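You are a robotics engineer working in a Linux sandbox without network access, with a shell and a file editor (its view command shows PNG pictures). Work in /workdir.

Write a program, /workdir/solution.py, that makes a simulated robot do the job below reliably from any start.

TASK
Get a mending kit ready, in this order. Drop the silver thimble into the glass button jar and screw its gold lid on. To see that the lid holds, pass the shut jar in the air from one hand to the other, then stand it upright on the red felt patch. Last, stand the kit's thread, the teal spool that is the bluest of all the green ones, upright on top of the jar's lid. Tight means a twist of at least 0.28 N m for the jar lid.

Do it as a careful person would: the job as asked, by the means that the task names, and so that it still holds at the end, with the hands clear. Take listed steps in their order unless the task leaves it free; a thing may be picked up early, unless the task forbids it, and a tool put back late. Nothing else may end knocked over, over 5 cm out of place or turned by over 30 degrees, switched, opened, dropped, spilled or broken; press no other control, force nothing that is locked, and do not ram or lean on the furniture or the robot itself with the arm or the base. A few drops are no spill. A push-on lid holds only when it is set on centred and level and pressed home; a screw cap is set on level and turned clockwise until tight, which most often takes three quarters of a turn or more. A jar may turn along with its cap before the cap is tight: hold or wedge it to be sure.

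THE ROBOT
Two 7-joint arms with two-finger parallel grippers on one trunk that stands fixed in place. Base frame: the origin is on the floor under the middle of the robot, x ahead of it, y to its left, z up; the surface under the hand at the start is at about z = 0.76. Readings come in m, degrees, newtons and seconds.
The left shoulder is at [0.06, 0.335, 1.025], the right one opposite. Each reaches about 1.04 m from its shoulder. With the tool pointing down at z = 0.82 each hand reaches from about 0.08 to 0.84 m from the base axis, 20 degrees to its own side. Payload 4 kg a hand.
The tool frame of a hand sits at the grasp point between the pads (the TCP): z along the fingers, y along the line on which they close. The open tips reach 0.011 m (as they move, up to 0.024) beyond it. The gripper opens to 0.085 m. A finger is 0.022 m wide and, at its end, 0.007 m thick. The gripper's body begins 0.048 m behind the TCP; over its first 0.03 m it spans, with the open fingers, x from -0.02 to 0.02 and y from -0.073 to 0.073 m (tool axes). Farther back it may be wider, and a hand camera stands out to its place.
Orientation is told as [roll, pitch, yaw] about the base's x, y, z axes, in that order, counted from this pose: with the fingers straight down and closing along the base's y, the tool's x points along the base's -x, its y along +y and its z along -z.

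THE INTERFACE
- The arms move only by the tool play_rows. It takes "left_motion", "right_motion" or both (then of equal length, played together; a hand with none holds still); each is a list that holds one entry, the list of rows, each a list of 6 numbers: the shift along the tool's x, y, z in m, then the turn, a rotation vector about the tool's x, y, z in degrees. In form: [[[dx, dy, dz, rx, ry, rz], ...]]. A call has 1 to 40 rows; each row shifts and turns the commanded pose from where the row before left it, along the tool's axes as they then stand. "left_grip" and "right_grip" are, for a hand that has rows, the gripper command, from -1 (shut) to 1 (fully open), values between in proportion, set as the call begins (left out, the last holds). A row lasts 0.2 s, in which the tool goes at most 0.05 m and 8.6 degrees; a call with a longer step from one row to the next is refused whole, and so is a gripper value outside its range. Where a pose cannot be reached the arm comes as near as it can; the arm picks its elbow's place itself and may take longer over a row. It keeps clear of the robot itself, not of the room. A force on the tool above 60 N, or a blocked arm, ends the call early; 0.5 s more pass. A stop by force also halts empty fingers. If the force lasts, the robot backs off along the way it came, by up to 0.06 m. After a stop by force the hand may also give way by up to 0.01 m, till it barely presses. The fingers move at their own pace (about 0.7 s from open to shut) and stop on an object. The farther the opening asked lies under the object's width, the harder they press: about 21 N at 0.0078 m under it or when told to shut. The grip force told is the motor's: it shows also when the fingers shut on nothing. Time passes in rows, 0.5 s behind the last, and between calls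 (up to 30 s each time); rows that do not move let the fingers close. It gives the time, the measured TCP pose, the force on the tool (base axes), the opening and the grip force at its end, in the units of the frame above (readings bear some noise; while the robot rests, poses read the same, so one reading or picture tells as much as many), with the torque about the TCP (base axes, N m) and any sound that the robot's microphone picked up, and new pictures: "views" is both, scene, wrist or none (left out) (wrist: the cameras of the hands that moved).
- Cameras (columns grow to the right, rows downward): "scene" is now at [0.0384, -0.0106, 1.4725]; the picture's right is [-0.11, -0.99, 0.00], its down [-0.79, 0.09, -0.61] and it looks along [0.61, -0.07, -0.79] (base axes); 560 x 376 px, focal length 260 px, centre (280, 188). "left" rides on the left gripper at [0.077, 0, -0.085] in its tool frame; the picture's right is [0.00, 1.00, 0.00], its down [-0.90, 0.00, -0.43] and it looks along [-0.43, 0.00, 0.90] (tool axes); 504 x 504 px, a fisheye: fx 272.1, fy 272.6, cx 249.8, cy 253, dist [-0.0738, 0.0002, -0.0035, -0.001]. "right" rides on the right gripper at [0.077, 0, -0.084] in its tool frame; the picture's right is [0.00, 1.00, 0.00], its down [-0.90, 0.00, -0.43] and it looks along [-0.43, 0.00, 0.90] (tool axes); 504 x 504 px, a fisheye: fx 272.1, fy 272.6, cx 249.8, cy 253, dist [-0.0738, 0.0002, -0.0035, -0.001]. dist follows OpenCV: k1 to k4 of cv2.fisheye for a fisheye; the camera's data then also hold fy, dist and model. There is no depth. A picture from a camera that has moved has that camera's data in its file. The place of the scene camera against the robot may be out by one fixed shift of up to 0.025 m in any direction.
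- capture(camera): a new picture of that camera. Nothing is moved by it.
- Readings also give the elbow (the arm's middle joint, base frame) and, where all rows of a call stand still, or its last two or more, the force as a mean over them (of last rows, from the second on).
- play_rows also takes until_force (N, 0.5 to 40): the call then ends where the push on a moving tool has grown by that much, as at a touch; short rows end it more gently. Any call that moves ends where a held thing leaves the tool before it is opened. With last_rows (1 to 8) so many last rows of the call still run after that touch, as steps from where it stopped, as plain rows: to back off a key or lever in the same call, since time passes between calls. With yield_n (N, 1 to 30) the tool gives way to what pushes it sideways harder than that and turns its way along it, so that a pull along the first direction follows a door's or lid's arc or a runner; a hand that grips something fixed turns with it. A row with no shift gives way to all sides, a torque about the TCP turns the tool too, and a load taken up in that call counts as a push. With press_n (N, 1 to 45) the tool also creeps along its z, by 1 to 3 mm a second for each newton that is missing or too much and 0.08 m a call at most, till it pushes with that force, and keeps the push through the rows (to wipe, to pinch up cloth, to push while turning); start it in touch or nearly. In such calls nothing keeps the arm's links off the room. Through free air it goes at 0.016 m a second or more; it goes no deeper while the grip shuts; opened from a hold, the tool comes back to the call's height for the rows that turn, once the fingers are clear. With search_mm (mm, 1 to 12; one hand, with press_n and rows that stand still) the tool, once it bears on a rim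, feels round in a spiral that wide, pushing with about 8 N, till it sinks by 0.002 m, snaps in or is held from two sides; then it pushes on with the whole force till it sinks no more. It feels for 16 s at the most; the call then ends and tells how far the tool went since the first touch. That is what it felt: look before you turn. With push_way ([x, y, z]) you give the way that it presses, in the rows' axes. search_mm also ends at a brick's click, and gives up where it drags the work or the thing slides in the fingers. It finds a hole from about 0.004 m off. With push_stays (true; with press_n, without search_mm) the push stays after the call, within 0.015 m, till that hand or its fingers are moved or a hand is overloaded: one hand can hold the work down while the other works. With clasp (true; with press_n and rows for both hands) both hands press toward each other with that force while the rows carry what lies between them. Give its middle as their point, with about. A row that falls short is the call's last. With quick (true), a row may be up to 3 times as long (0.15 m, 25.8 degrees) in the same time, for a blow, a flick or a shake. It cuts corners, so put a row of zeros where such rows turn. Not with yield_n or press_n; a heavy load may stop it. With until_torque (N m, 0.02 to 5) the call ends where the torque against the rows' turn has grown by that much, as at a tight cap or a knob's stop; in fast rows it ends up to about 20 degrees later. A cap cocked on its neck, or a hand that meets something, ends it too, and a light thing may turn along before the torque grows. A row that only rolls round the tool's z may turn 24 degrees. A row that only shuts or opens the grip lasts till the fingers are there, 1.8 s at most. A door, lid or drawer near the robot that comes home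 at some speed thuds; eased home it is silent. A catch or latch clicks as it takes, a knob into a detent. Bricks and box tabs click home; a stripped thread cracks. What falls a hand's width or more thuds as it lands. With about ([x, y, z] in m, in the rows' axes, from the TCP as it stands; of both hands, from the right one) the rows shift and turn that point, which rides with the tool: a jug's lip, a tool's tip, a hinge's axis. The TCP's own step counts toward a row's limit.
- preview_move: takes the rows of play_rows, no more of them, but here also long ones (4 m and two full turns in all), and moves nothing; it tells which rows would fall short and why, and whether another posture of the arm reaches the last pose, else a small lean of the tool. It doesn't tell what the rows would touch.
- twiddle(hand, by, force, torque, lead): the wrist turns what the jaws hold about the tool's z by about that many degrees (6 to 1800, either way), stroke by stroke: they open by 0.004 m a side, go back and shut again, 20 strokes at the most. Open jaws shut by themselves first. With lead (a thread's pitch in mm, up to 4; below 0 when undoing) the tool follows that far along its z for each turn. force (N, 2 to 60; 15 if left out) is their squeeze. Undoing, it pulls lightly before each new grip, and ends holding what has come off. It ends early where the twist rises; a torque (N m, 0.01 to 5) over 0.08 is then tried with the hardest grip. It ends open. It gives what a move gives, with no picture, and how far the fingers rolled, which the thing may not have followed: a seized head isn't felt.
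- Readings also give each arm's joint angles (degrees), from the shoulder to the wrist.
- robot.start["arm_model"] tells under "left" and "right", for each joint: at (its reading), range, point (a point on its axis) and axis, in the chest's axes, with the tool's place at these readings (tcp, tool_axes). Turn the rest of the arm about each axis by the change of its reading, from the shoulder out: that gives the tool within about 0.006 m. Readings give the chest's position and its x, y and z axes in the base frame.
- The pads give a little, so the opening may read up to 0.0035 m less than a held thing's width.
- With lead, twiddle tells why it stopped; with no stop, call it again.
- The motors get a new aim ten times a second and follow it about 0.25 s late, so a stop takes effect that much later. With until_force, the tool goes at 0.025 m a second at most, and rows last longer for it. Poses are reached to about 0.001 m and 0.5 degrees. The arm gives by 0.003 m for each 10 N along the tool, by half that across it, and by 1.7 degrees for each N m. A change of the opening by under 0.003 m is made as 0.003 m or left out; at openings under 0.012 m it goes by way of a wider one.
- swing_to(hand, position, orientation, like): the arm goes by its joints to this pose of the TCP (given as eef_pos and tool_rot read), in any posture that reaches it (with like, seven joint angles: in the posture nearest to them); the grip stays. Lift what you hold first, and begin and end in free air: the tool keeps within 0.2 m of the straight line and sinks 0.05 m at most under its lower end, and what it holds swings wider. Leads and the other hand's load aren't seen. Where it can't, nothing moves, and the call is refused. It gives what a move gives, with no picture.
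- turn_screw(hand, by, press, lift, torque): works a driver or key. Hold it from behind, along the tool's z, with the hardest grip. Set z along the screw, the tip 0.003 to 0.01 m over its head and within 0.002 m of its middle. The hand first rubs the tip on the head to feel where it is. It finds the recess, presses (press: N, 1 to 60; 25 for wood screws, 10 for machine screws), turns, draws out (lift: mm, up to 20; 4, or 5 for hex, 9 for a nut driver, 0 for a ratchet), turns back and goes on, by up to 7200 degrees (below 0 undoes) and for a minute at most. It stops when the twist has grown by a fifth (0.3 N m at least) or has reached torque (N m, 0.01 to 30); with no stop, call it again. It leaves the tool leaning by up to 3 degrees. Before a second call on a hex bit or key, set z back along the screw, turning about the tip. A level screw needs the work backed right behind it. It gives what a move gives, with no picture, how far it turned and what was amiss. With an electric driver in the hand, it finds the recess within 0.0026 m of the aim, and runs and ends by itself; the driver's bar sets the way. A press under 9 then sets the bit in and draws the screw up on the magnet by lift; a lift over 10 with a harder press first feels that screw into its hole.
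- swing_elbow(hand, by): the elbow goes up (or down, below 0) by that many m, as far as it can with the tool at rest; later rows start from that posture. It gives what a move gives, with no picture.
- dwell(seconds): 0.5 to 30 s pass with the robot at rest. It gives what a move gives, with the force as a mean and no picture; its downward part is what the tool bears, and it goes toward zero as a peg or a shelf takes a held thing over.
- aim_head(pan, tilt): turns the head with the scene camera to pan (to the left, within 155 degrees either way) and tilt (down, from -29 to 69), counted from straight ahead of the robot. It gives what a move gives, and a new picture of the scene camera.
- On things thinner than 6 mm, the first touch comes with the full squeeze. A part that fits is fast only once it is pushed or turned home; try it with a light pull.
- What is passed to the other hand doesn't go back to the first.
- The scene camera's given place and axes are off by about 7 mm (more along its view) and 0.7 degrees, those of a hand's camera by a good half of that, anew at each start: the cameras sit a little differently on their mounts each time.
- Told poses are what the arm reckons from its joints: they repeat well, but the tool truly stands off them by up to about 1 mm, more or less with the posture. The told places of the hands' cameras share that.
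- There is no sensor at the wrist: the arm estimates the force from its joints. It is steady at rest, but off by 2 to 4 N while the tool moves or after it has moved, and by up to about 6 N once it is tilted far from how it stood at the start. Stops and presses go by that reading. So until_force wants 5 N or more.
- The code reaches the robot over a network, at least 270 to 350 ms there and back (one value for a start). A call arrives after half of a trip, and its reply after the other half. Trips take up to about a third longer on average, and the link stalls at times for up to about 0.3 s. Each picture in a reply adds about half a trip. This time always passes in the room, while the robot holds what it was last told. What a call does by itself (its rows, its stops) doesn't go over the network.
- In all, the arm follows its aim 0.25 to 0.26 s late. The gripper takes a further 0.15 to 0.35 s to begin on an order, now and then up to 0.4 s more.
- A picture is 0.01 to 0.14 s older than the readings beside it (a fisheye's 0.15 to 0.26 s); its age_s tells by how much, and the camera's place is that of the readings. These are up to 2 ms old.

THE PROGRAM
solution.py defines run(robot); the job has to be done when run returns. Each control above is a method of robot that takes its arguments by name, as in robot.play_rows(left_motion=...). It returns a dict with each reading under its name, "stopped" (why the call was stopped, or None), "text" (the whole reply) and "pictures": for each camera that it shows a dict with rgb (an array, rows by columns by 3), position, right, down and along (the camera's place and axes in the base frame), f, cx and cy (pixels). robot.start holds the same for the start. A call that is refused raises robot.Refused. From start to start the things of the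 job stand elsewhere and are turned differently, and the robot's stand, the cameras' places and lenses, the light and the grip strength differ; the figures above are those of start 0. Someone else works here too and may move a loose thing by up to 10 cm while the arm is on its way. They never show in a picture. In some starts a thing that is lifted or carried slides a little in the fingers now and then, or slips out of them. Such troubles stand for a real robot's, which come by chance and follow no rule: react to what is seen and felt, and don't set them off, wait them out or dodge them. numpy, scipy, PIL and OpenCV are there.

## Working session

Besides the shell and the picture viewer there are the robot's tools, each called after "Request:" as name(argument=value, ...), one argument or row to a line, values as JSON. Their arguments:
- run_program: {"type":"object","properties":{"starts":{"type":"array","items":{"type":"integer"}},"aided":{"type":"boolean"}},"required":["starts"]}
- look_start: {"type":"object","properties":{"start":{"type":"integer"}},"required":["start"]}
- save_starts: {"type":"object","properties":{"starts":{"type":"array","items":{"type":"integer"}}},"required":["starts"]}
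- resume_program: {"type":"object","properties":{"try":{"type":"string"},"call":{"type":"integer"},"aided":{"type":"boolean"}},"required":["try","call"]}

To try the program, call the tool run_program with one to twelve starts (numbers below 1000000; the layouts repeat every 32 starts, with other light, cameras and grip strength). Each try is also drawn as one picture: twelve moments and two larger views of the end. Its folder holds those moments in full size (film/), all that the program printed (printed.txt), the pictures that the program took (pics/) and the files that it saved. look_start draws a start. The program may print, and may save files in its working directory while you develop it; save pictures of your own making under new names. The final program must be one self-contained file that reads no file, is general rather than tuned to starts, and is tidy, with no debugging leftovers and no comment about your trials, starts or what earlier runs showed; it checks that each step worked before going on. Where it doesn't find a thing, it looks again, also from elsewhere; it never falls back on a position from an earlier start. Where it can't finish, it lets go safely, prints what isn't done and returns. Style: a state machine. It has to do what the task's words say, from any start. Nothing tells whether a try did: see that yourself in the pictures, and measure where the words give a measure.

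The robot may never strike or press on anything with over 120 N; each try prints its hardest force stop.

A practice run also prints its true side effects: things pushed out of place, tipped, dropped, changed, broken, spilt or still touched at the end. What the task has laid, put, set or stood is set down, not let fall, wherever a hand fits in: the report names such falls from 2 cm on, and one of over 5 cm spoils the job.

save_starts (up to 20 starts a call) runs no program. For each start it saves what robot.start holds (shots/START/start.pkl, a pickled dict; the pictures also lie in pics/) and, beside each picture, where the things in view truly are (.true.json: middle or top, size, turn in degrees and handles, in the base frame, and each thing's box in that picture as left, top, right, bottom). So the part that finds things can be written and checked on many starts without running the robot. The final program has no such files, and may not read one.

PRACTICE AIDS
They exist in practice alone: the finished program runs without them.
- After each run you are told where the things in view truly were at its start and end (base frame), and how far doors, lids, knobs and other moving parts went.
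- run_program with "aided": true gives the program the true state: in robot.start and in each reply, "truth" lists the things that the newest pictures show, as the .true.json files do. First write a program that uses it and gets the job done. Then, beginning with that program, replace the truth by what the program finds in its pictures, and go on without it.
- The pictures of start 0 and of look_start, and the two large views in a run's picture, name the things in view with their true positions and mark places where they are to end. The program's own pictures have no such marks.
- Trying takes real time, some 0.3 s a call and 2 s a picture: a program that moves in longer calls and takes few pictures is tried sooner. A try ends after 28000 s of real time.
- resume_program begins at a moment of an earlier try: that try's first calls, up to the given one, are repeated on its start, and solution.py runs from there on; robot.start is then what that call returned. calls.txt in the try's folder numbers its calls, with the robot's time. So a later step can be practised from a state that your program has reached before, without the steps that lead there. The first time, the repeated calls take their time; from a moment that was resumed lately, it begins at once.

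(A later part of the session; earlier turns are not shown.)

Request:
run_program(
  starts=[4,6,7,8,9,10,11,12],
  aided=true,
)

```text
start 4: the program ran to its end; ended at 245 s after 104 calls; force stops 0; side effects: none; picture: runs/011_start4/film.png
truly, at the start (base frame, m): thimble middle [0.367, 0.149, 0.771], turned -169.0 degrees; button jar middle [0.631, -0.026, 0.809], turned 65.0 degrees; felt patch middle [0.531, 0.22, 0.761], turned -32.0 degrees; thread spool middle [0.858, 0.089, 0.778], turned 31.0 degrees; jar lid middle [0.47, -0.15, 0.767], turned -90.0 degrees; button middle [0.647, -0.162, 0.766], turned -90.0 degrees; button middle [0.649, -0.237, 0.766], turned 10.0 degrees; button middle [0.658, -0.189, 0.766], turned -40.0 degrees; button middle [0.625, -0.039, 0.769], turned -135.0 degrees; button tray middle [0.67, -0.2, 0.769], turned -87.0 degrees; button middle [0.623, -0.015, 0.769], turned -175.0 degrees; button middle [0.674, -0.212, 0.766], turned 110.0 degrees; button middle [0.645, -0.025, 0.769], turned -95.0 degrees; moss green thread spool middle [0.668, 0.228, 0.775], turned 34.0 degrees; button middle [0.689, -0.166, 0.766], turned 60.0 degrees; tailors chalk middle [0.652, -0.319, 0.763], turned -70.0 degrees
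truly, at the end (base frame, m): thimble middle [0.532, 0.226, 0.785], turned 128.0 degrees; button jar middle [0.531, 0.221, 0.812], turned 34.0 degrees; felt patch middle [0.531, 0.22, 0.761], turned -32.0 degrees; thread spool middle [0.531, 0.221, 0.892], turned -13.0 degrees; jar lid middle [0.531, 0.221, 0.857], turned -43.0 degrees; button middle [0.53, 0.235, 0.772], turned 154.0 degrees; button middle [0.519, 0.227, 0.769], turned 74.0 degrees; button middle [0.52, 0.213, 0.772], turned -166.0 degrees; button middle [0.542, 0.229, 0.769], turned 34.0 degrees; button middle [0.544, 0.215, 0.772], turned -126.0 degrees; button middle [0.532, 0.207, 0.769], turned 114.0 degrees; lint roller middle [0.719, 0.346, 0.785], turned 1.0 degrees; moss green thread spool middle [0.668, 0.228, 0.775], turned 34.0 degrees; forest green thread spool middle [0.696, 0.245, 0.775], turned 33.0 degrees; felt patch middle [0.67, 0.435, 0.761], turned -85.0 degrees; tailors chalk middle [0.652, -0.319, 0.763], turned -70.0 degrees
truly, parts that move: stitch length dial turns from -60 (shut) to 60 (open) degrees: -20 at the start, -20 to -20 on the way, -20 at the end; stitch pattern dial turns from -60 (shut) to 60 (open) degrees: -60 at the start, -60 to -60 on the way, -60 at the end; handwheel turns from 0 (shut) to 360 (open) degrees: -0 at the start, -0 to -0 on the way, -0 at the end; power switch slides from 0 (shut) to 22 (open) mm: 0 at the start, 0 to 0 on the way, 0 at the end; lint roller drum turns from 0 (shut) to 360 (open) degrees: 0 at the start, 0 to 0 on the way, 0 at the end
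#END [([0.531, 0.22, 0.761], 0), ([0.531, 0.221, 0.812], 0), ([0.531, 0.221, 0.892], 0)]

start 6: the program ran to its end; ended at 237 s after 105 calls; force stops 0; side effects: none; picture: runs/011_start6/film.png
truly, at the start (base frame, m): thimble middle [0.51, 0.335, 0.771], turned 132.0 degrees; button jar middle [0.484, -0.038, 0.809], turned 43.0 degrees; felt patch middle [0.456, 0.488, 0.761], turned -38.0 degrees; thread spool middle [0.858, 0.089, 0.778], turned 31.0 degrees; jar lid middle [0.47, -0.15, 0.767], turned -90.0 degrees; button middle [0.474, -0.047, 0.769], turned -157.0 degrees; button middle [0.497, -0.042, 0.769], turned -117.0 degrees; button middle [0.471, -0.034, 0.766], turned 83.0 degrees; button middle [0.481, -0.025, 0.769], turned 163.0 degrees; button middle [0.647, -0.162, 0.766], turned -90.0 degrees; button middle [0.658, -0.189, 0.766], turned -40.0 degrees; button middle [0.649, -0.237, 0.766], turned 10.0 degrees; moss green thread spool middle [0.668, 0.228, 0.775], turned 34.0 degrees; lint roller middle [0.719, 0.346, 0.785], turned 1.0 degrees; button tray middle [0.67, -0.2, 0.769], turned -87.0 degrees; button middle [0.674, -0.212, 0.766], turned 110.0 degrees
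truly, at the end (base frame, m): thimble middle [0.661, 0.179, 0.768], turned -64.0 degrees; button jar middle [0.456, 0.489, 0.812], turned 80.0 degrees; felt patch middle [0.456, 0.488, 0.761], turned -38.0 degrees; thread spool middle [0.456, 0.49, 0.892], turned 13.0 degrees; jar lid middle [0.456, 0.489, 0.857], turned 55.0 degrees; button middle [0.445, 0.498, 0.772], turned -160.0 degrees; button middle [0.458, 0.502, 0.769], turned 81.0 degrees; button middle [0.443, 0.484, 0.769], turned 120.0 degrees; button middle [0.469, 0.494, 0.772], turned -79.0 degrees; button middle [0.454, 0.475, 0.772], turned -119.0 degrees; tailors chalk middle [0.652, -0.32, 0.763], turned -70.0 degrees; stitch length dial middle [0.744, 0.601, 0.978], turned to -20.0 degrees (shut -60.0, open 60.0); linen square middle [0.654, -0.623, 0.773], its own corners [[0.52, -0.502, 0.773], [0.528, -0.739, 0.774], [0.771, -0.736, 0.773], [0.764, -0.499, 0.774]], 100% lying open; pressing mat middle [0.65, -0.62, 0.766], turned -89.0 degrees; stitch pattern dial middle [0.744, 0.601, 0.895], turned to -60.0 degrees (shut -60.0, open 60.0); power switch middle [0.706, 0.611, 0.796], slid to 0.0 (shut 0.0, open 0.022)
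truly, parts that move: stitch length dial turns from -60 (shut) to 60 (open) degrees: -20 at the start, -20 to -20 on the way, -20 at the end; stitch pattern dial turns from -60 (shut) to 60 (open) degrees: -60 at the start, -60 to -60 on the way, -60 at the end; handwheel turns from 0 (shut) to 360 (open) degrees: -0 at the start, -0 to -0 on the way, -0 at the end; power switch slides from 0 (shut) to 22 (open) mm: 0 at the start, 0 to 0 on the way, 0 at the end; lint roller drum turns from 0 (shut) to 360 (open) degrees: 0 at the start, 0 to 0 on the way, 0 at the end
#END [([0.456, 0.488, 0.761], 0), ([0.456, 0.489, 0.812], 0), ([0.456, 0.49, 0.892], 0)]

start 7: the program ran to its end; ended at 235 s after 104 calls; force stops 0; side effects: none; picture: runs/011_start7/film.png
truly, at the start (base frame, m): thimble middle [0.569, -0.053, 0.771], turned -179.0 degrees; button jar middle [0.385, -0.103, 0.809], turned 170.0 degrees; felt patch middle [0.399, 0.374, 0.761], turned -92.0 degrees; thread spool middle [0.858, 0.039, 0.778], turned 31.0 degrees; jar lid middle [0.47, -0.2, 0.767], turned -90.0 degrees; button middle [0.399, -0.105, 0.769], turned -30.0 degrees; button middle [0.39, -0.116, 0.766], turned -150.0 degrees; button middle [0.376, -0.114, 0.769], turned -70.0 degrees; button middle [0.649, -0.287, 0.766], turned 10.0 degrees; button middle [0.647, -0.212, 0.766], turned -90.0 degrees; button middle [0.658, -0.239, 0.766], turned -40.0 degrees; button middle [0.38, -0.09, 0.769], turned 10.0 degrees; button middle [0.371, -0.101, 0.766], turned 170.0 degrees; button tray middle [0.67, -0.25, 0.769], turned -87.0 degrees; button middle [0.674, -0.262, 0.766], turned 110.0 degrees; tailors chalk middle [0.652, -0.37, 0.763], turned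 -70.0 degrees
truly, at the end (base frame, m): thimble middle [0.399, 0.373, 0.785], turned -141.0 degrees; button jar middle [0.399, 0.374, 0.812], turned -165.0 degrees; felt patch middle [0.399, 0.374, 0.761], turned -92.0 degrees; thread spool middle [0.399, 0.373, 0.892], turned -15.0 degrees; jar lid middle [0.399, 0.374, 0.857], turned -26.0 degrees; button middle [0.389, 0.383, 0.772], turned 34.0 degrees; button middle [0.403, 0.387, 0.769], turned -85.0 degrees; button middle [0.412, 0.377, 0.772], turned -6.0 degrees; button middle [0.385, 0.37, 0.769], turned -166.0 degrees; button middle [0.395, 0.36, 0.772], turned -46.0 degrees; button middle [0.409, 0.364, 0.769], turned -126.0 degrees; tailors chalk middle [0.652, -0.37, 0.763], turned -70.0 degrees; button middle [0.649, -0.287, 0.766], turned 10.0 degrees; stitch length dial middle [0.744, 0.551, 0.978], turned to -20.0 degrees (shut -60.0, open 60.0); button middle [0.692, -0.288, 0.766], turned 160.0 degrees; button middle [0.674, -0.262, 0.766], turned 110.0 degrees
truly, parts that move: stitch length dial turns from -60 (shut) to 60 (open) degrees: -20 at the start, -20 to -20 on the way, -20 at the end; stitch pattern dial turns from -60 (shut) to 60 (open) degrees: -60 at the start, -60 to -60 on the way, -60 at the end; handwheel turns from 0 (shut) to 360 (open) degrees: -0 at the start, -0 to -0 on the way, -0 at the end; power switch slides from 0 (shut) to 22 (open) mm: 0 at the start, 0 to 0 on the way, 0 at the end
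#END [([0.399, 0.374, 0.761], 0), ([0.399, 0.374, 0.812], 0), ([0.399, 0.373, 0.892], 0)]

start 8: the program ran to its end; ended at 229 s after 104 calls; force stops 0; side effects: none; picture: runs/011_start8/film.png
truly, at the start (base frame, m): thimble middle [0.583, -0.039, 0.771], turned -79.0 degrees; button jar middle [0.442, -0.017, 0.809], turned 48.0 degrees; felt patch middle [0.549, 0.393, 0.761], turned -139.0 degrees; thread spool middle [0.908, -0.011, 0.778], turned 31.0 degrees; jar lid middle [0.52, -0.25, 0.767], turned -90.0 degrees; button middle [0.438, -0.004, 0.769], turned 168.0 degrees; button middle [0.451, -0.007, 0.766], turned 48.0 degrees; button middle [0.428, -0.014, 0.766], turned 88.0 degrees; button middle [0.433, -0.027, 0.769], turned -152.0 degrees; button middle [0.456, -0.02, 0.769], turned -112.0 degrees
truly, at the end (base frame, m): thimble middle [0.55, 0.391, 0.785], turned -22.0 degrees; button jar middle [0.548, 0.393, 0.812], turned 93.0 degrees; felt patch middle [0.549, 0.393, 0.761], turned -139.0 degrees; thread spool middle [0.548, 0.393, 0.892], turned -1.0 degrees; jar lid middle [0.548, 0.393, 0.857], turned -23.0 degrees; button middle [0.536, 0.4, 0.772], turned -147.0 degrees; button middle [0.548, 0.407, 0.769], turned 93.0 degrees; button middle [0.56, 0.401, 0.772], turned -67.0 degrees; button middle [0.537, 0.386, 0.769], turned 133.0 degrees; button middle [0.549, 0.38, 0.772], turned -107.0 degrees; stitch length dial middle [0.794, 0.501, 0.978], turned to -20.0 degrees (shut -60.0, open 60.0); stitch pattern dial middle [0.794, 0.501, 0.895], turned to -60.0 degrees (shut -60.0, open 60.0); power switch middle [0.755, 0.511, 0.796], slid to 0.0 (shut 0.0, open 0.022); tailors chalk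 middle [0.702, -0.419, 0.763], turned -70.0 degrees; speed slider middle [0.795, 0.65, 0.983], slid to 0.0 (shut 0.0, open 0.04); felt patch middle [0.72, 0.335, 0.761], turned -85.0 degrees
truly, parts that move: stitch length dial turns from -60 (shut) to 60 (open) degrees: -20 at the start, -20 to -20 on the way, -20 at the end; stitch pattern dial turns from -60 (shut) to 60 (open) degrees: -60 at the start, -60 to -60 on the way, -60 at the end; power switch slides from 0 (shut) to 22 (open) mm: 0 at the start, 0 to 0 on the way, 0 at the end; bobbin winder shaft turns from 0 (shut) to 360 (open) degrees: 0 at the start, 0 to 0 on the way, 0 at the end; bobbin winder lever slides from 0 (shut) to 20 (open) mm: 0 at the start, 0 to 0 on the way, 0 at the end; speed slider slides from 0 (shut) to 40 (open) mm: 0 at the start, 0 to 0 on the way, 0 at the end; handwheel turns from 0 (shut) to 360 (open) degrees: -0 at the start, -0 to -0 on the way, -0 at the end; lint roller drum turns from 0 (shut) to 360 (open) degrees: 0 at the start, 0 to 0 on the way, 0 at the end
#SLID jar lid [ 0.7 -0.7 -2. ] tilt 0 [0.443, -0.017, 0.86] call 37 w 0.0531 None
#END [([0.549, 0.393, 0.761], 0), ([0.548, 0.393, 0.812], 0), ([0.548, 0.393, 0.892], 0)]

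start 9: the program ran to its end; ended at 236 s after 104 calls; force stops 0; side effects: none; picture: runs/011_start9/film.png
truly, at the start (base frame, m): thimble middle [0.424, -0.16, 0.771], turned -71.0 degrees; button jar middle [0.506, -0.038, 0.809], turned -70.0 degrees; felt patch middle [0.473, 0.273, 0.761], turned 60.0 degrees; thread spool middle [0.858, -0.011, 0.778], turned 31.0 degrees; jar lid middle [0.47, -0.25, 0.767], turned -90.0 degrees; button middle [0.497, -0.049, 0.769], turned 130.0 degrees; button middle [0.52, -0.041, 0.769], turned 50.0 degrees; button middle [0.501, -0.025, 0.769], turned 90.0 degrees; button middle [0.647, -0.262, 0.766], turned -90.0 degrees; moss green thread spool middle [0.668, 0.128, 0.775], turned 34.0 degrees; button middle [0.658, -0.289, 0.766], turned -40.0 degrees; button middle [0.649, -0.337, 0.766], turned 10.0 degrees; button tray middle [0.67, -0.3, 0.769], turned -87.0 degrees; lint roller middle [0.719, 0.246, 0.785], turned 1.0 degrees
truly, at the end (base frame, m): thimble middle [0.473, 0.273, 0.785], turned -78.0 degrees; button jar middle [0.473, 0.275, 0.812], turned -64.0 degrees; felt patch middle [0.473, 0.273, 0.761], turned 60.0 degrees; thread spool middle [0.473, 0.275, 0.892], turned -15.0 degrees; jar lid middle [0.473, 0.275, 0.857], turned -34.0 degrees; button middle [0.466, 0.288, 0.772], turned 95.0 degrees; button middle [0.48, 0.287, 0.769], turned -24.0 degrees; button middle [0.459, 0.276, 0.769], turned 16.0 degrees; button middle [0.486, 0.274, 0.772], turned 55.0 degrees; button middle [0.465, 0.264, 0.772], turned 136.0 degrees; button middle [0.478, 0.263, 0.769], turned -64.0 degrees; stitch length dial middle [0.744, 0.501, 0.978], turned to -20.0 degrees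 (shut -60.0, open 60.0); tailors chalk middle [0.652, -0.42, 0.763], turned -70.0 degrees; felt patch middle [0.671, 0.335, 0.761], turned -85.0 degrees; button middle [0.649, -0.337, 0.766], turned 10.0 degrees; stitch pattern dial middle [0.744, 0.501, 0.895], turned to -60.0 degrees (shut -60.0, open 60.0)
truly, parts that move: stitch length dial turns from -60 (shut) to 60 (open) degrees: -20 at the start, -20 to -20 on the way, -20 at the end; stitch pattern dial turns from -60 (shut) to 60 (open) degrees: -60 at the start, -60 to -60 on the way, -60 at the end; bobbin winder shaft turns from 0 (shut) to 360 (open) degrees: 0 at the start, 0 to 0 on the way, 0 at the end; bobbin winder lever slides from 0 (shut) to 20 (open) mm: 0 at the start, 0 to 0 on the way, 0 at the end; power switch slides from 0 (shut) to 22 (open) mm: 0 at the start, 0 to 0 on the way, 0 at the end; handwheel turns from 0 (shut) to 360 (open) degrees: -0 at the start, -0 to -0 on the way, -0 at the end; speed slider slides from 0 (shut) to 40 (open) mm: 0 at the start, 0 to 0 on the way, 0 at the end; lint roller drum turns from 0 (shut) to 360 (open) degrees: 0 at the start, 0 to 0 on the way, 0 at the end
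#SLID thread spool [ 0.9  0.  -1.8] tilt 90 [0.842, -0.021, 0.874] call 85 w 0.056 None
#END [([0.473, 0.273, 0.761], 0), ([0.473, 0.275, 0.812], 0), ([0.473, 0.275, 0.892], 0)]

start 10: the program ran to its end; ended at 237 s after 108 calls; force stops 0; side effects: none; picture: runs/011_start10/film.png
truly, at the start (base frame, m): thimble middle [0.446, 0.046, 0.771], turned -122.0 degrees; button jar middle [0.362, -0.054, 0.809], turned 153.0 degrees; felt patch middle [0.416, 0.438, 0.761], turned 45.0 degrees; thread spool middle [0.858, 0.039, 0.778], turned 31.0 degrees; jar lid middle [0.47, -0.2, 0.767], turned -90.0 degrees; button middle [0.374, -0.06, 0.769], turned -47.0 degrees; button middle [0.363, -0.068, 0.766], turned -167.0 degrees; button middle [0.35, -0.062, 0.769], turned -87.0 degrees; button middle [0.374, -0.047, 0.766], turned -127.0 degrees; button middle [0.361, -0.04, 0.769], turned -7.0 degrees; button middle [0.35, -0.048, 0.766], turned 153.0 degrees; moss green thread spool middle [0.668, 0.178, 0.775], turned 34.0 degrees; button middle [0.647, -0.212, 0.766], turned -90.0 degrees; lint roller middle [0.719, 0.296, 0.785], turned 1.0 degrees; forest green thread spool middle [0.696, 0.195, 0.775], turned 33.0 degrees; button middle [0.658, -0.239, 0.766], turned -40.0 degrees
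truly, at the end (base frame, m): thimble middle [0.421, 0.446, 0.785], turned -78.0 degrees; button jar middle [0.417, 0.438, 0.812], turned -155.0 degrees; felt patch middle [0.416, 0.438, 0.761], turned 45.0 degrees; thread spool middle [0.417, 0.437, 0.892], turned 2.0 degrees; jar lid middle [0.417, 0.438, 0.857], turned -22.0 degrees; button middle [0.406, 0.446, 0.772], turned 45.0 degrees; button middle [0.419, 0.452, 0.769], turned -75.0 degrees; button middle [0.43, 0.444, 0.772], turned 5.0 degrees; button middle [0.405, 0.432, 0.769], turned -155.0 degrees; button middle [0.416, 0.424, 0.772], turned -35.0 degrees; button middle [0.429, 0.43, 0.769], turned -115.0 degrees; tailors chalk middle [0.652, -0.37, 0.763], turned -70.0 degrees; button middle [0.649, -0.287, 0.766], turned 10.0 degrees; stitch length dial middle [0.744, 0.551, 0.978], turned to -20.0 degrees (shut -60.0, open 60.0); button middle [0.692, -0.288, 0.766], turned 160.0 degrees; button middle [0.674, -0.262, 0.766], turned 110.0 degrees
truly, parts that move: stitch length dial turns from -60 (shut) to 60 (open) degrees: -20 at the start, -20 to -20 on the way, -20 at the end; stitch pattern dial turns from -60 (shut) to 60 (open) degrees: -60 at the start, -60 to -60 on the way, -60 at the end; bobbin winder shaft turns from 0 (shut) to 360 (open) degrees: 0 at the start, 0 to 0 on the way, 0 at the end; handwheel turns from 0 (shut) to 360 (open) degrees: -0 at the start, -0 to -0 on the way, -0 at the end; power switch slides from 0 (shut) to 22 (open) mm: 0 at the start, 0 to 0 on the way, 0 at the end; bobbin winder lever slides from 0 (shut) to 20 (open) mm: 0 at the start, 0 to 0 on the way, 0 at the end; speed slider slides from 0 (shut) to 40 (open) mm: 0 at the start, 0 to 0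 on the way, 0 at the end; accessory drawer slides from 0 (shut) to 65 (open) mm: 0 at the start, 0 to 0 on the way, 0 at the end
#END [([0.416, 0.438, 0.761], 0), ([0.417, 0.438, 0.812], 0), ([0.417, 0.437, 0.892], 0)]

start 11: the program ran to its end; ended at 218 s after 104 calls; force stops 0; side effects: none; picture: runs/011_start11/film.png
truly, at the start (base frame, m): thimble middle [0.569, -0.022, 0.771], turned -35.0 degrees; button jar middle [0.467, -0.118, 0.809], turned -132.0 degrees; felt patch middle [0.555, 0.138, 0.761], turned 68.0 degrees; thread spool middle [0.858, -0.011, 0.778], turned 31.0 degrees; jar lid middle [0.47, -0.25, 0.767], turned -90.0 degrees; button middle [0.471, -0.131, 0.769], turned -12.0 degrees; button middle [0.458, -0.128, 0.766], turned -132.0 degrees; button middle [0.453, -0.115, 0.769], turned 68.0 degrees; button middle [0.48, -0.121, 0.766], turned -92.0 degrees; button middle [0.476, -0.108, 0.769], turned 28.0 degrees; button middle [0.463, -0.105, 0.766], turned -52.0 degrees; button middle [0.647, -0.262, 0.766], turned -90.0 degrees; button middle [0.649, -0.337, 0.766], turned 10.0 degrees; button middle [0.658, -0.289, 0.766], turned -40.0 degrees; button tray middle [0.67, -0.3, 0.769], turned -87.0 degrees; button middle [0.674, -0.312, 0.766], turned 110.0 degrees
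truly, at the end (base frame, m): thimble middle [0.547, 0.139, 0.785], turned -30.0 degrees; button jar middle [0.555, 0.139, 0.812], turned -122.0 degrees; felt patch middle [0.555, 0.138, 0.761], turned 68.0 degrees; thread spool middle [0.555, 0.139, 0.892], turned -11.0 degrees; jar lid middle [0.555, 0.139, 0.857], turned -46.0 degrees; button middle [0.562, 0.151, 0.772], turned 39.0 degrees; button middle [0.548, 0.151, 0.769], turned -41.0 degrees; button middle [0.541, 0.139, 0.772], turned 78.0 degrees; button middle [0.569, 0.138, 0.769], turned -81.0 degrees; button middle [0.562, 0.127, 0.772], turned -1.0 degrees; button middle [0.548, 0.127, 0.769], turned -122.0 degrees; lint roller middle [0.719, 0.246, 0.785], turned 1.0 degrees; moss green thread spool middle [0.668, 0.128, 0.775], turned 34.0 degrees; forest green thread spool middle [0.696, 0.145, 0.775], turned 33.0 degrees; felt patch middle [0.671, 0.335, 0.761], turned -85.0 degrees; tailors chalk middle [0.652, -0.42, 0.763], turned -70.0 degrees
truly, parts that move: stitch length dial turns from -60 (shut) to 60 (open) degrees: -20 at the start, -20 to -20 on the way, -20 at the end; stitch pattern dial turns from -60 (shut) to 60 (open) degrees: -60 at the start, -60 to -60 on the way, -60 at the end; power switch slides from 0 (shut) to 22 (open) mm: 0 at the start, 0 to 0 on the way, 0 at the end; handwheel turns from 0 (shut) to 360 (open) degrees: -0 at the start, -0 to -0 on the way, -0 at the end; speed slider slides from 0 (shut) to 40 (open) mm: 0 at the start, 0 to 0 on the way, 0 at the end; lint roller drum turns from 0 (shut) to 360 (open) degrees: 0 at the start, 0 to 0 on the way, 0 at the end
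#END [([0.555, 0.138, 0.761], 0), ([0.555, 0.139, 0.812], 0), ([0.555, 0.139, 0.892], 0)]

start 12: the program ran to its end; ended at 160 s after 65 calls; force stops 0; side effects: none; picture: runs/011_start12/film.png
truly, at the start (base frame, m): thimble middle [0.388, -0.103, 0.771], turned 40.0 degrees; button jar middle [0.551, -0.137, 0.809], turned 163.0 degrees; felt patch middle [0.439, 0.024, 0.761], turned -69.0 degrees; thread spool middle [0.858, 0.039, 0.778], turned 31.0 degrees; jar lid middle [0.47, -0.2, 0.767], turned -90.0 degrees; moss green thread spool middle [0.668, 0.178, 0.775], turned 34.0 degrees; forest green thread spool middle [0.701, 0.094, 0.775], turned 33.0 degrees; forest green thread spool middle [0.696, 0.195, 0.775], turned 33.0 degrees; button middle [0.541, -0.147, 0.769], turned -77.0 degrees; taped bottle green thread spool middle [0.709, 0.016, 0.777], turned 34.0 degrees; button middle [0.564, -0.141, 0.769], turned -37.0 degrees; forest green thread spool middle [0.728, 0.108, 0.775], turned 33.0 degrees; taped bottle green thread spool middle [0.736, 0.036, 0.777], turned 34.0 degrees
truly, at the end (base frame, m): thimble middle [0.546, -0.121, 0.782], turned 20.0 degrees; button jar middle [0.555, -0.126, 0.809], turned 147.0 degrees; felt patch middle [0.439, 0.024, 0.761], turned -69.0 degrees; thread spool middle [0.858, 0.039, 0.778], turned 31.0 degrees; jar lid middle [0.555, -0.126, 0.854], turned -100.0 degrees; button middle [0.562, -0.131, 0.769], turned -55.0 degrees; button middle [0.552, -0.138, 0.766], turned -175.0 degrees; button middle [0.566, -0.119, 0.766], turned -134.0 degrees; button middle [0.647, -0.212, 0.766], turned -90.0 degrees; button middle [0.658, -0.239, 0.766], turned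 -40.0 degrees; button middle [0.689, -0.216, 0.766], turned 60.0 degrees; button tray middle [0.67, -0.25, 0.769], turned -87.0 degrees; taped bottle green thread spool middle [0.709, 0.016, 0.777], turned 34.0 degrees; button middle [0.674, -0.262, 0.766], turned 110.0 degrees; button middle [0.649, -0.287, 0.766], turned 10.0 degrees; leaf green thread spool middle [0.74, -0.031, 0.777], turned 33.0 degrees
truly, parts that move: stitch length dial turns from -60 (shut) to 60 (open) degrees: -20 at the start, -20 to -20 on the way, -20 at the end; stitch pattern dial turns from -60 (shut) to 60 (open) degrees: -60 at the start, -60 to -60 on the way, -60 at the end; bobbin winder shaft turns from 0 (shut) to 360 (open) degrees: 0 at the start, 0 to 0 on the way, 0 at the end; handwheel turns from 0 (shut) to 360 (open) degrees: -0 at the start, -0 to -0 on the way, -0 at the end; power switch slides from 0 (shut) to 22 (open) mm: 0 at the start, 0 to 0 on the way, 0 at the end; bobbin winder lever slides from 0 (shut) to 20 (open) mm: 0 at the start, 0 to 0 on the way, 0 at the end; speed slider slides from 0 (shut) to 40 (open) mm: 0 at the start, 0 to 0 on the way, 0 at the end
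#MOVED button jar [0.55, -0.136, 0.809] [0.55, -0.125, 0.81] 146.0 3 call 51
#MOVED button jar [0.55, -0.125, 0.81] [0.546, -0.132, 0.81] 147.0 2 call 52
#MOVED button jar [0.547, -0.129, 0.81] [0.549, -0.115, 0.813] 149.0 16 call 55
#MOVED button jar [0.549, -0.115, 0.813] [0.542, -0.115, 0.814] 149.0 17 call 57
#MOVED button jar [0.543, -0.114, 0.814] [0.538, -0.109, 0.814] 148.0 25 call 62
#LOST button jar 0.0 [ 0.5511 -0.1374  0.9286] 63 r  t156.5 err [ 0.1 -0.4  0.6] 0.2 q [166, -51, 113, 81, 47, 78, -93] F [1.1, -1.1, -1.9] T [0.07, 0.18, -0.12] w 0.0 16.8 
# {'name': 'button jar', 'centre': [0.555, -0.126, 0.809], 'size': [0.064, 0.064, 0.098], 'yaw': 147.0, 'tilt': 0, 'foot_top_z': [0.76, 0.858]}
```

```bash
cd /workdir && ls && cat lib0.py && cat ex3.py
```

```text
__pycache__
ex1.py
ex2.py
ex3.py
kin.py
lib0.py
mos.py
pics
runs
shots
solution.py
start0
tr.py
v
vis0.py
import numpy as np, json
from scipy.spatial.transform import Rotation as Rot
TABLE=0.76;LOG=[]
R_DOWN=np.diag([-1.,1.,-1.])
def ori(az,tilt,roll=0):
    a,t=np.radians([az,tilt])
    z=np.array([np.sin(t)*np.cos(a),np.sin(t)*np.sin(a),-np.cos(t)]);x=np.array([np.cos(t)*np.cos(a),np.cos(t)*np.sin(a),np.sin(t)])
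    return np.array([x,np.cross(z,x),z]).T@Rot.from_rotvec([0,0,np.radians(roll)]).as_matrix()
class Bot:
    def __init__(s,robot):
        s.robot=robot;s.r=dict(robot.start);s.truth={};s.n=0;s.log=[]
        s.note(robot.start)
        s.L=Arm(s,'left');s.R=Arm(s,'right')
    def note(s,r):
        s.r.update(r)
        for t in r.get('truth',[]): s.truth[t['name']]=t
    def call(s,name,**k):
        r=getattr(s.robot,name)(**k);s.n+=1;s.note(r)
        return r
    def t(s,n): return np.array(s.truth[n]['centre'])
class Arm:
    def __init__(s,bot,side):
        s.b=bot;s.side=side;s.aim=np.array([-180. if side=='left' else 180.,0,0])
        s.shoulder=np.array([0.06,0.335 if side=='left' else -0.335,1.025])
    def get(s,k): return s.b.r[s.side+'_'+k]
    @property
    def p(s): return np.array(s.get('eef_pos'))
    @property
    def R(s): return Rot.from_euler('xyz',s.get('tool_rot'),degrees=True).as_matrix()@R_DOWN
    def rows(s,ways,step,turn):
        p,R,aim=s.p,s.R,s.aim;rows=[]
        az=np.degrees(np.arctan2(R[0,1],-R[1,1]));now=np.array([aim[0]+(az-aim[0]+180)%360-180,np.degrees(np.arctan2(R[2,0],-R[2,2])),0])
        if np.abs(now-aim).max()>1: aim=now
        for q,a in ways:
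            q=np.array(q,float);a=aim if a is None else np.array(list(a)+[0]*(3-len(a)),float)
            n=max(1,int(np.ceil(np.linalg.norm(q-p)/step)),int(np.ceil((np.hypot(abs(a[0]-aim[0])+abs(a[2]-aim[2]),a[1]-aim[1]))/turn)))
            p0=p
            for i in range(1,n+1):
                pi=p0+(q-p0)*i/n;Ri=ori(*(aim+(a-aim)*i/n))
                rows.append([*(R.T@(pi-p)),*Rot.from_matrix(R.T@Ri).as_rotvec(degrees=True)]);p,R=pi,Ri
            aim=a
        return [[float(x) for x in r] for r in rows],aim
    def go(s,*ways,grip=None,step=0.035,turn=7,tag='',**k):
        rows,aim=s.rows(ways,step,turn)
        for i in range(0,len(rows),40):
            kk={s.side+'_motion':[rows[i:i+40]],**k}
            if grip is not None: kk[s.side+'_grip']=grip
            r=s.b.call('play_rows',**kk)
            if r['stopped']:break
        s.aim=aim
        s.say(tag,r,f"err {np.round((s.p-ways[-1][0])*1000,1)} {Rot.from_matrix(s.R.T@ori(*aim)).magnitude()*57.3:.1f}")
        return r
    def say(s,tag,r,x=''):
        extra=[l for l in r['text'].split('\n') if not l.startswith(('left_','right_','chest','head','time','left joints','right joints'))]
        LOG.append(" ".join(map(str,(s.b.n,s.side[0],tag,f"t{r['time_s']}",x,'q',np.round(s.get('joint angles')).astype(int).tolist(),'F',s.get('wrist_force'),'T',s.get('wrist_torque'),'w',s.get('grip_width'),s.get("finger_force"),extra or ""))))
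    def grip(s,w,tag='grip'):
        r=s.b.call('play_rows',**{s.side+'_motion':[[[0]*6]],s.side+'_grip':float(np.clip(w/0.085*2-1,-1,1))});s.say(tag,r);return r
    def look(s,tag=''):
        r=s.b.call('capture',camera=s.side)
        print(s.b.n,'LOOK',s.side,tag);return r
    def radial(s,p): return np.degrees(np.arctan2(p[1]-s.shoulder[1],p[0]-s.shoulder[0]))
    def side_az(s,p,W=0.41,L=0.30):
        D=np.linalg.norm(p[:2]-s.shoulder[:2])
        return s.radial(p)-np.degrees(np.arccos(np.clip((D*D+L*L-W*W)/(2*D*L),-1,1)))
def at(p,z): return np.array([p[0],p[1],z])
def G(w): return float(np.clip(w/0.085*2-1,-1,1))
def rpy(R): return [float(v) for v in Rot.from_matrix(R@R_DOWN.T).as_euler('xyz',degrees=True)]
def swing(A,p,aim,like):
    r=A.b.call('swing_to',hand=A.side,position=[float(v) for v in p],orientation=rpy(ori(*aim)),like=like);A.aim=np.array(list(aim)+[0.]*(3-len(aim)));A.say('swing',r,f'{A.p}');return r
class Stop(Exception): pass
def wrist(A,p,aim): return np.linalg.norm(p-0.31*ori(*aim[:2])[:,2]-A.shoulder)
def clear(p,aim,w,jar):
    pts=[(0,s*(w/2+0.006),z,0.012) for s in(-1,1) for z in(0.015,-0.01)]+[(0,s*0.055,z,0.02) for s in(-1,1) for z in(-0.045,-0.08)]+[(0,0,z,0.045) for z in(-0.1,-0.15,-0.2)]+[(0.08,0,-0.1,0.028)]
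    pts=np.array(pts);P=p+pts[:,:3]@ori(*aim).T
    return np.min(np.hypot(np.maximum(np.linalg.norm(P[:,:2]-jar[:2],axis=1)-0.032,0),np.maximum(P[:,2]-0.86,0))-pts[:,3])
def choose(A,p,w,jar,up=0.13):
    best=None
    for t in range(0,46,5):
        for d in range(-105,106,15):
            aim=(A.radial(p)+d,t)
            if wrist(A,p+[0,0,up],aim)>0.71: continue
            c=t*1.0+abs(d)*0.05-(0 if jar is None else min(clear(p,aim,w,jar),0.03)*2000)
            if best is None or c<best[0]:best=(c,aim)
    return best[1]
def run(robot):
    b=Bot(robot);L,R=b.L,b.R;log=[];T={}
    def note(r):
        b.r.update(r);seen=set()
        for t in r.get('truth',[]):
            n=t['name']
            if n in seen or (n=='thread spool' and (t['size'][0]!=0.035 or t['centre'][0]>1.03)) or (n=='felt patch' and t['centre'][0]>0.64): continue
            seen.add(n)
            if n in T and n in('button jar','jar lid','thimble','felt patch','thread spool') and n not in held and np.linalg.norm(np.array(T[n]['centre'])-t['centre'])>0.004: print('#MOVED',n,T[n]['centre'],t['centre'],t['yaw'],t['tilt'],'call',b.n)
            T[n]=t
        for n,(A,o) in list(held.items()):
            if A is None or n not in seen: continue
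            c=A.R.T@(np.array(T[n]['centre'])-A.p)
            if o is not None and np.linalg.norm(c-o)>0.002: print('#SLID',n,np.round((c-o)*1000,1),'tilt',T[n]['tilt'],T[n]['centre'],'call',b.n,'w',A.get('grip_width'),r.get('stopped'))
            held[n]=(A,c)
    held={};note(robot.start);b.note=note;b.truth=T
    def look(A,tag):
        r=b.call('capture',camera=A.side);p=r['pictures'][A.side]
        log.append(dict(tag=tag,cam=A.side,position=p['position'].tolist(),tcp=A.p.tolist(),R=A.R.tolist(),w=A.get('grip_width'),truth={k:dict(v) for k,v in T.items() if k!='button'}))
        json.dump(log,open('log.json','w'))
    def need(A,w,what):
        if abs(A.get('grip_width')-w)>0.006:
            print('#LOST',what,A.get('grip_width'),A.p,LOG[-1][-200:]);b.call('dwell',seconds=2);look(A,'lost');print('#',T[what]);raise Stop
    PARK={'left':((0.46,0.45,1.03),(10,0)),'right':((0.46,-0.45,1.03),(-10,0))}
    try:
        for A in(L,R): A.go(PARK[A.side]);A.say('elbow',b.call('swing_elbow',hand=A.side,by=0.2));look(A,'park')
        th,jar=b.t('thimble'),b.t('button jar')
        A=min((L,R),key=lambda A:max(np.linalg.norm((p-A.shoulder)[:2]) for p in(th,jar)))
        for k in range(3):
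            th=b.t('thimble');g=at(th,0.787);aim=choose(A,g,0.05,b.t('button jar'));z=ori(*aim)[:,2]
            A.go((g-0.09*z+[0,0,0.05],aim),(g-0.08*z,None));look(A,'thimble')
            if np.linalg.norm(b.t('thimble')-th)<0.003:break
        g=th-0.016*z+[0,0,0.0002*aim[1]]
        A.go((g,None),grip=G(0.05),step=0.02);A.grip(0);held['thimble']=(A,None);need(A,0.018,'thimble')
        A.go((at(g,0.92),None),step=0.02);need(A,0.018,'thimble')
        for k in range(3):
            jar=b.t('button jar');aim=choose(A,at(jar,0.92),0,None,0);z=ori(*aim)[:,2]
            A.go((at(jar,0.905)-0.02*z,aim));need(A,0.018,'thimble');look(A,'jar')
            if np.linalg.norm(b.t('button jar')-jar)<0.003:break
        A.go((at(jar,0.870)-0.016*z,None),step=0.01);need(A,0.018,'thimble');look(A,'release');held['thimble']=(None,None);A.grip(0.03)
        A.go((at(jar,0.905)-0.02*z,None),grip=1);look(A,'dropped')
        A.go(PARK[A.side])
        L.go(((0.45,0.2,1.08),(-20,0)));swing(L,(0.55,0.12,1.02),(-65,77),[5,50,0,115,60,-60,0])
        for k in range(3):
            lid=b.t('jar lid');g=at(lid,0.784);aim=choose(R,g,0.085,b.t('button jar'))
            R.go((at(g,0.93),aim),(at(g,0.86),None));look(R,'lid')
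            if np.linalg.norm(b.t('jar lid')-lid)<0.003:break
        R.go((g,None),step=0.015);R.grip(0);held['jar lid']=(R,None);need(R,0.054,'jar lid')
        R.go((at(g,0.92),None),((0.45,-0.38,0.93),None),step=0.025);need(R,0.054,'jar lid');look(R,'lid held')
        for k in range(3):
            jar=b.t('button jar');az=L.side_az(jar,0.37);z=ori(az,77)[:,2];g=at(jar,0.805)
            L.go((g-0.09*z+[0,0,0.12],(az,77)),(g-0.09*z+[0,0,0.02],None));look(L,'side')
            if np.linalg.norm(b.t('button jar')-jar)<0.003:break
        L.go((g-0.06*z,None),(g,None),step=0.015);L.grip(0);need(L,0.063,'button jar')
        d=np.linalg.norm((jar-R.shoulder)[:2])
        if d>0.66:
            held['button jar']=(L,None);held['jar lid']=(R,None)
            jar=jar+at(R.shoulder-jar,0)/d*(d-0.62);az=L.side_az(jar,0.37);z=ori(az,77)[:,2];g=at(jar,0.805)
            L.go((L.p+[0,0,0.015],None),(g+[0,0,0.015],(az,77)),step=0.015);need(L,0.063,'button jar');L.go((g-[0,0,0.005],None),step=0.004,until_force=6);del held['button jar']
        jar=b.t('button jar');lo=max(az-45,R.radial(jar)-158)
        R.go((at(jar,0.93)-0.02*ori(az+45,0)[:,0],(az+45,0)),step=0.025);need(R,0.054,'jar lid');look(R,'ring');look(L,'ring')
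        o=held['jar lid'][1];c=jar-R.R@o
        R.go((at(c,0.89),None));R.go((at(c,0.862),None),step=0.003,until_force=6,tag='touch');need(R,0.054,'jar lid')
        if b.t('jar lid')[2]>0.861:
            r=b.call('play_rows',right_motion=[[[0]*6]*3],press_n=8,search_mm=6);R.say('search',r)
        look(L,'seated');held['jar lid']=(None,None)
        for i in range(8):
            r=b.call('play_rows',right_motion=[[[0,0,0,0,0,5]]*int((az+45-lo)/5)],press_n=4,until_torque=0.7);R.say('turn',r);LOG.append(str(T['jar lid']['yaw']-T['button jar']['yaw']))
            if r['stopped']:break
            R.grip(0.068);R.go((at(jar,0.873),(az+45,0)));R.grip(0)
        R.grip(0.068);R.go((at(jar,0.868),(az+30,0)));R.grip(0);look(L,'shut');R.say('before',b.r);L.say('before',b.r)
        r=b.call('play_rows',right_motion=[[[0,0,0,0,0,2]]*12],until_torque=0.8);R.say('turn',r);L.say('',r);LOG.append(str(T['jar lid']['yaw']-T['button jar']['yaw']))
        L.grip(0.085);L.go((g-0.06*z,None));held['button jar']=(R,None);held['thimble']=(None,None)
        R.go((at(jar,0.868+0.06),None),step=0.015);need(R,0.054,'button jar')
        L.go((g-0.06*z+[0,0,0.06],None));look(L,'air');need(R,0.054,'button jar')
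        L.go((g+[0,0,0.06],None),step=0.015);L.grip(0);held['button jar']=(L,None);R.grip(0.085)
        R.go((at(jar,0.98),None),PARK['right']);need(L,0.063,'button jar')
        pa=b.t('felt patch');az=L.side_az(pa,0.37);M=ori(az,77)
        L.go((at(pa-0.08*M[:,2]+0.11*M[:,1]*np.sign(M[:2,1]@(L.p-pa)[:2]),0.88),(az,77)),step=0.02,turn=4);need(L,0.063,'button jar');look(L,'patch')
        pa=b.t('felt patch');L.go((at(pa,0.85),None),step=0.02);look(L,'over patch');pa=b.t('felt patch');L.go((at(pa,0.83),None),step=0.02);need(L,0.063,'button jar')
        L.go((at(pa,0.795),None),step=0.004,until_force=6);del held['button jar']
        L.grip(0.085);z=L.R[:,2];L.go((L.p-0.08*z,None),(L.p-0.08*z+[0,0,0.06],None));look(L,'stood')
        L.go((at(L.p,1.02),None),((0.55,0.12,1.02),(-65,77)));swing(L,(0.45,0.2,1.08),(-20,0),[20,10,0,90,0,80,0]);look(L,'mid');L.go(PARK['left'])
        R.go(((0.66,-0.03,1.0),(20,45)));look(R,'spools')
        for k in range(3):
            sp=b.t('thread spool');a=(T['thread spool']['yaw']+60)%180-60
            t=next(t for t in range(0,66,2) if wrist(R,sp+[0,0,0.01],(a,t))<0.722 or t==64);x,_,z=ori(a,t).T
            R.go((sp-0.12*z+[0,0,0.05],(a,t)),(sp-0.08*z+[0,0,0.02],None));look(R,'spool')
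            if np.linalg.norm(b.t('thread spool')-sp)<0.003:break
        g=sp+0.005*x-0.010*z
        R.go((g-0.05*z,None),(g,None),step=0.01);R.grip(0);held['thread spool']=(R,None);need(R,0.056,'thread spool')
        R.go((g+[0,0,0.06]-0.04*z,None),step=0.015);need(R,0.056,'thread spool');look(R,'spool held')
        jar=b.t('button jar');s=np.array([jar[0]*0+0.53,-0.06 if jar[1]>0.12 else -0.13,0.778]);x,_,z=ori(-10,0).T;g=s+0.005*x-0.010*z
        R.go((g+[0,0,0.10],(-10,0)),(g+[0,0,0.02],None),step=0.02);need(R,0.056,'thread spool')
        R.go((g+[0,0,-0.008],None),step=0.004,until_force=6);del held['thread spool']
        R.grip(0.075);R.go((at(R.p,0.95),None),PARK['right'],grip=1)
        for k in range(3):
            s=b.t('thread spool');a=(T['thread spool']['yaw']+90+45)%180-45
            L.go((at(s,0.93),(a,0)),(at(s,0.86),None));look(L,'spool2')
            if np.linalg.norm(b.t('thread spool')-s)<0.003:break
        L.go((at(s,0.787),None),step=0.015);L.grip(0);held['thread spool']=(L,None);need(L,0.035,'thread spool')
        jar=b.t('button jar');az=L.side_az(jar)+180
        L.go((at(s,0.93),None),step=0.02);need(L,0.035,'thread spool');L.go((at(jar,0.96)-0.02*ori(az,0)[:,0],(az,0)));need(L,0.035,'thread spool');look(L,'over jar')
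        jar=b.t('button jar');c=jar-ori(az,-90)@held['thread spool'][1]
        L.go((at(c,0.93),(az,-90)));need(L,0.035,'thread spool');look(L,'level');c=jar-ori(az,-90)@held['thread spool'][1]
        L.go((at(c,0.91),None));L.go((at(c,0.875),None),step=0.003,until_force=5);del held['thread spool']
        L.grip(0.06);z=L.R[:,2];L.go((L.p-0.09*z,None),step=0.015);look(L,'after');L.go((L.p+[0,0,0.12],None))
        LOG.append('end');print('#END',[(T[n]['centre'],T[n]['tilt']) for n in('felt patch','button jar','thread spool')])
    except Stop: pass
    finally: open('out.txt','w').write('\n'.join(LOG))
```

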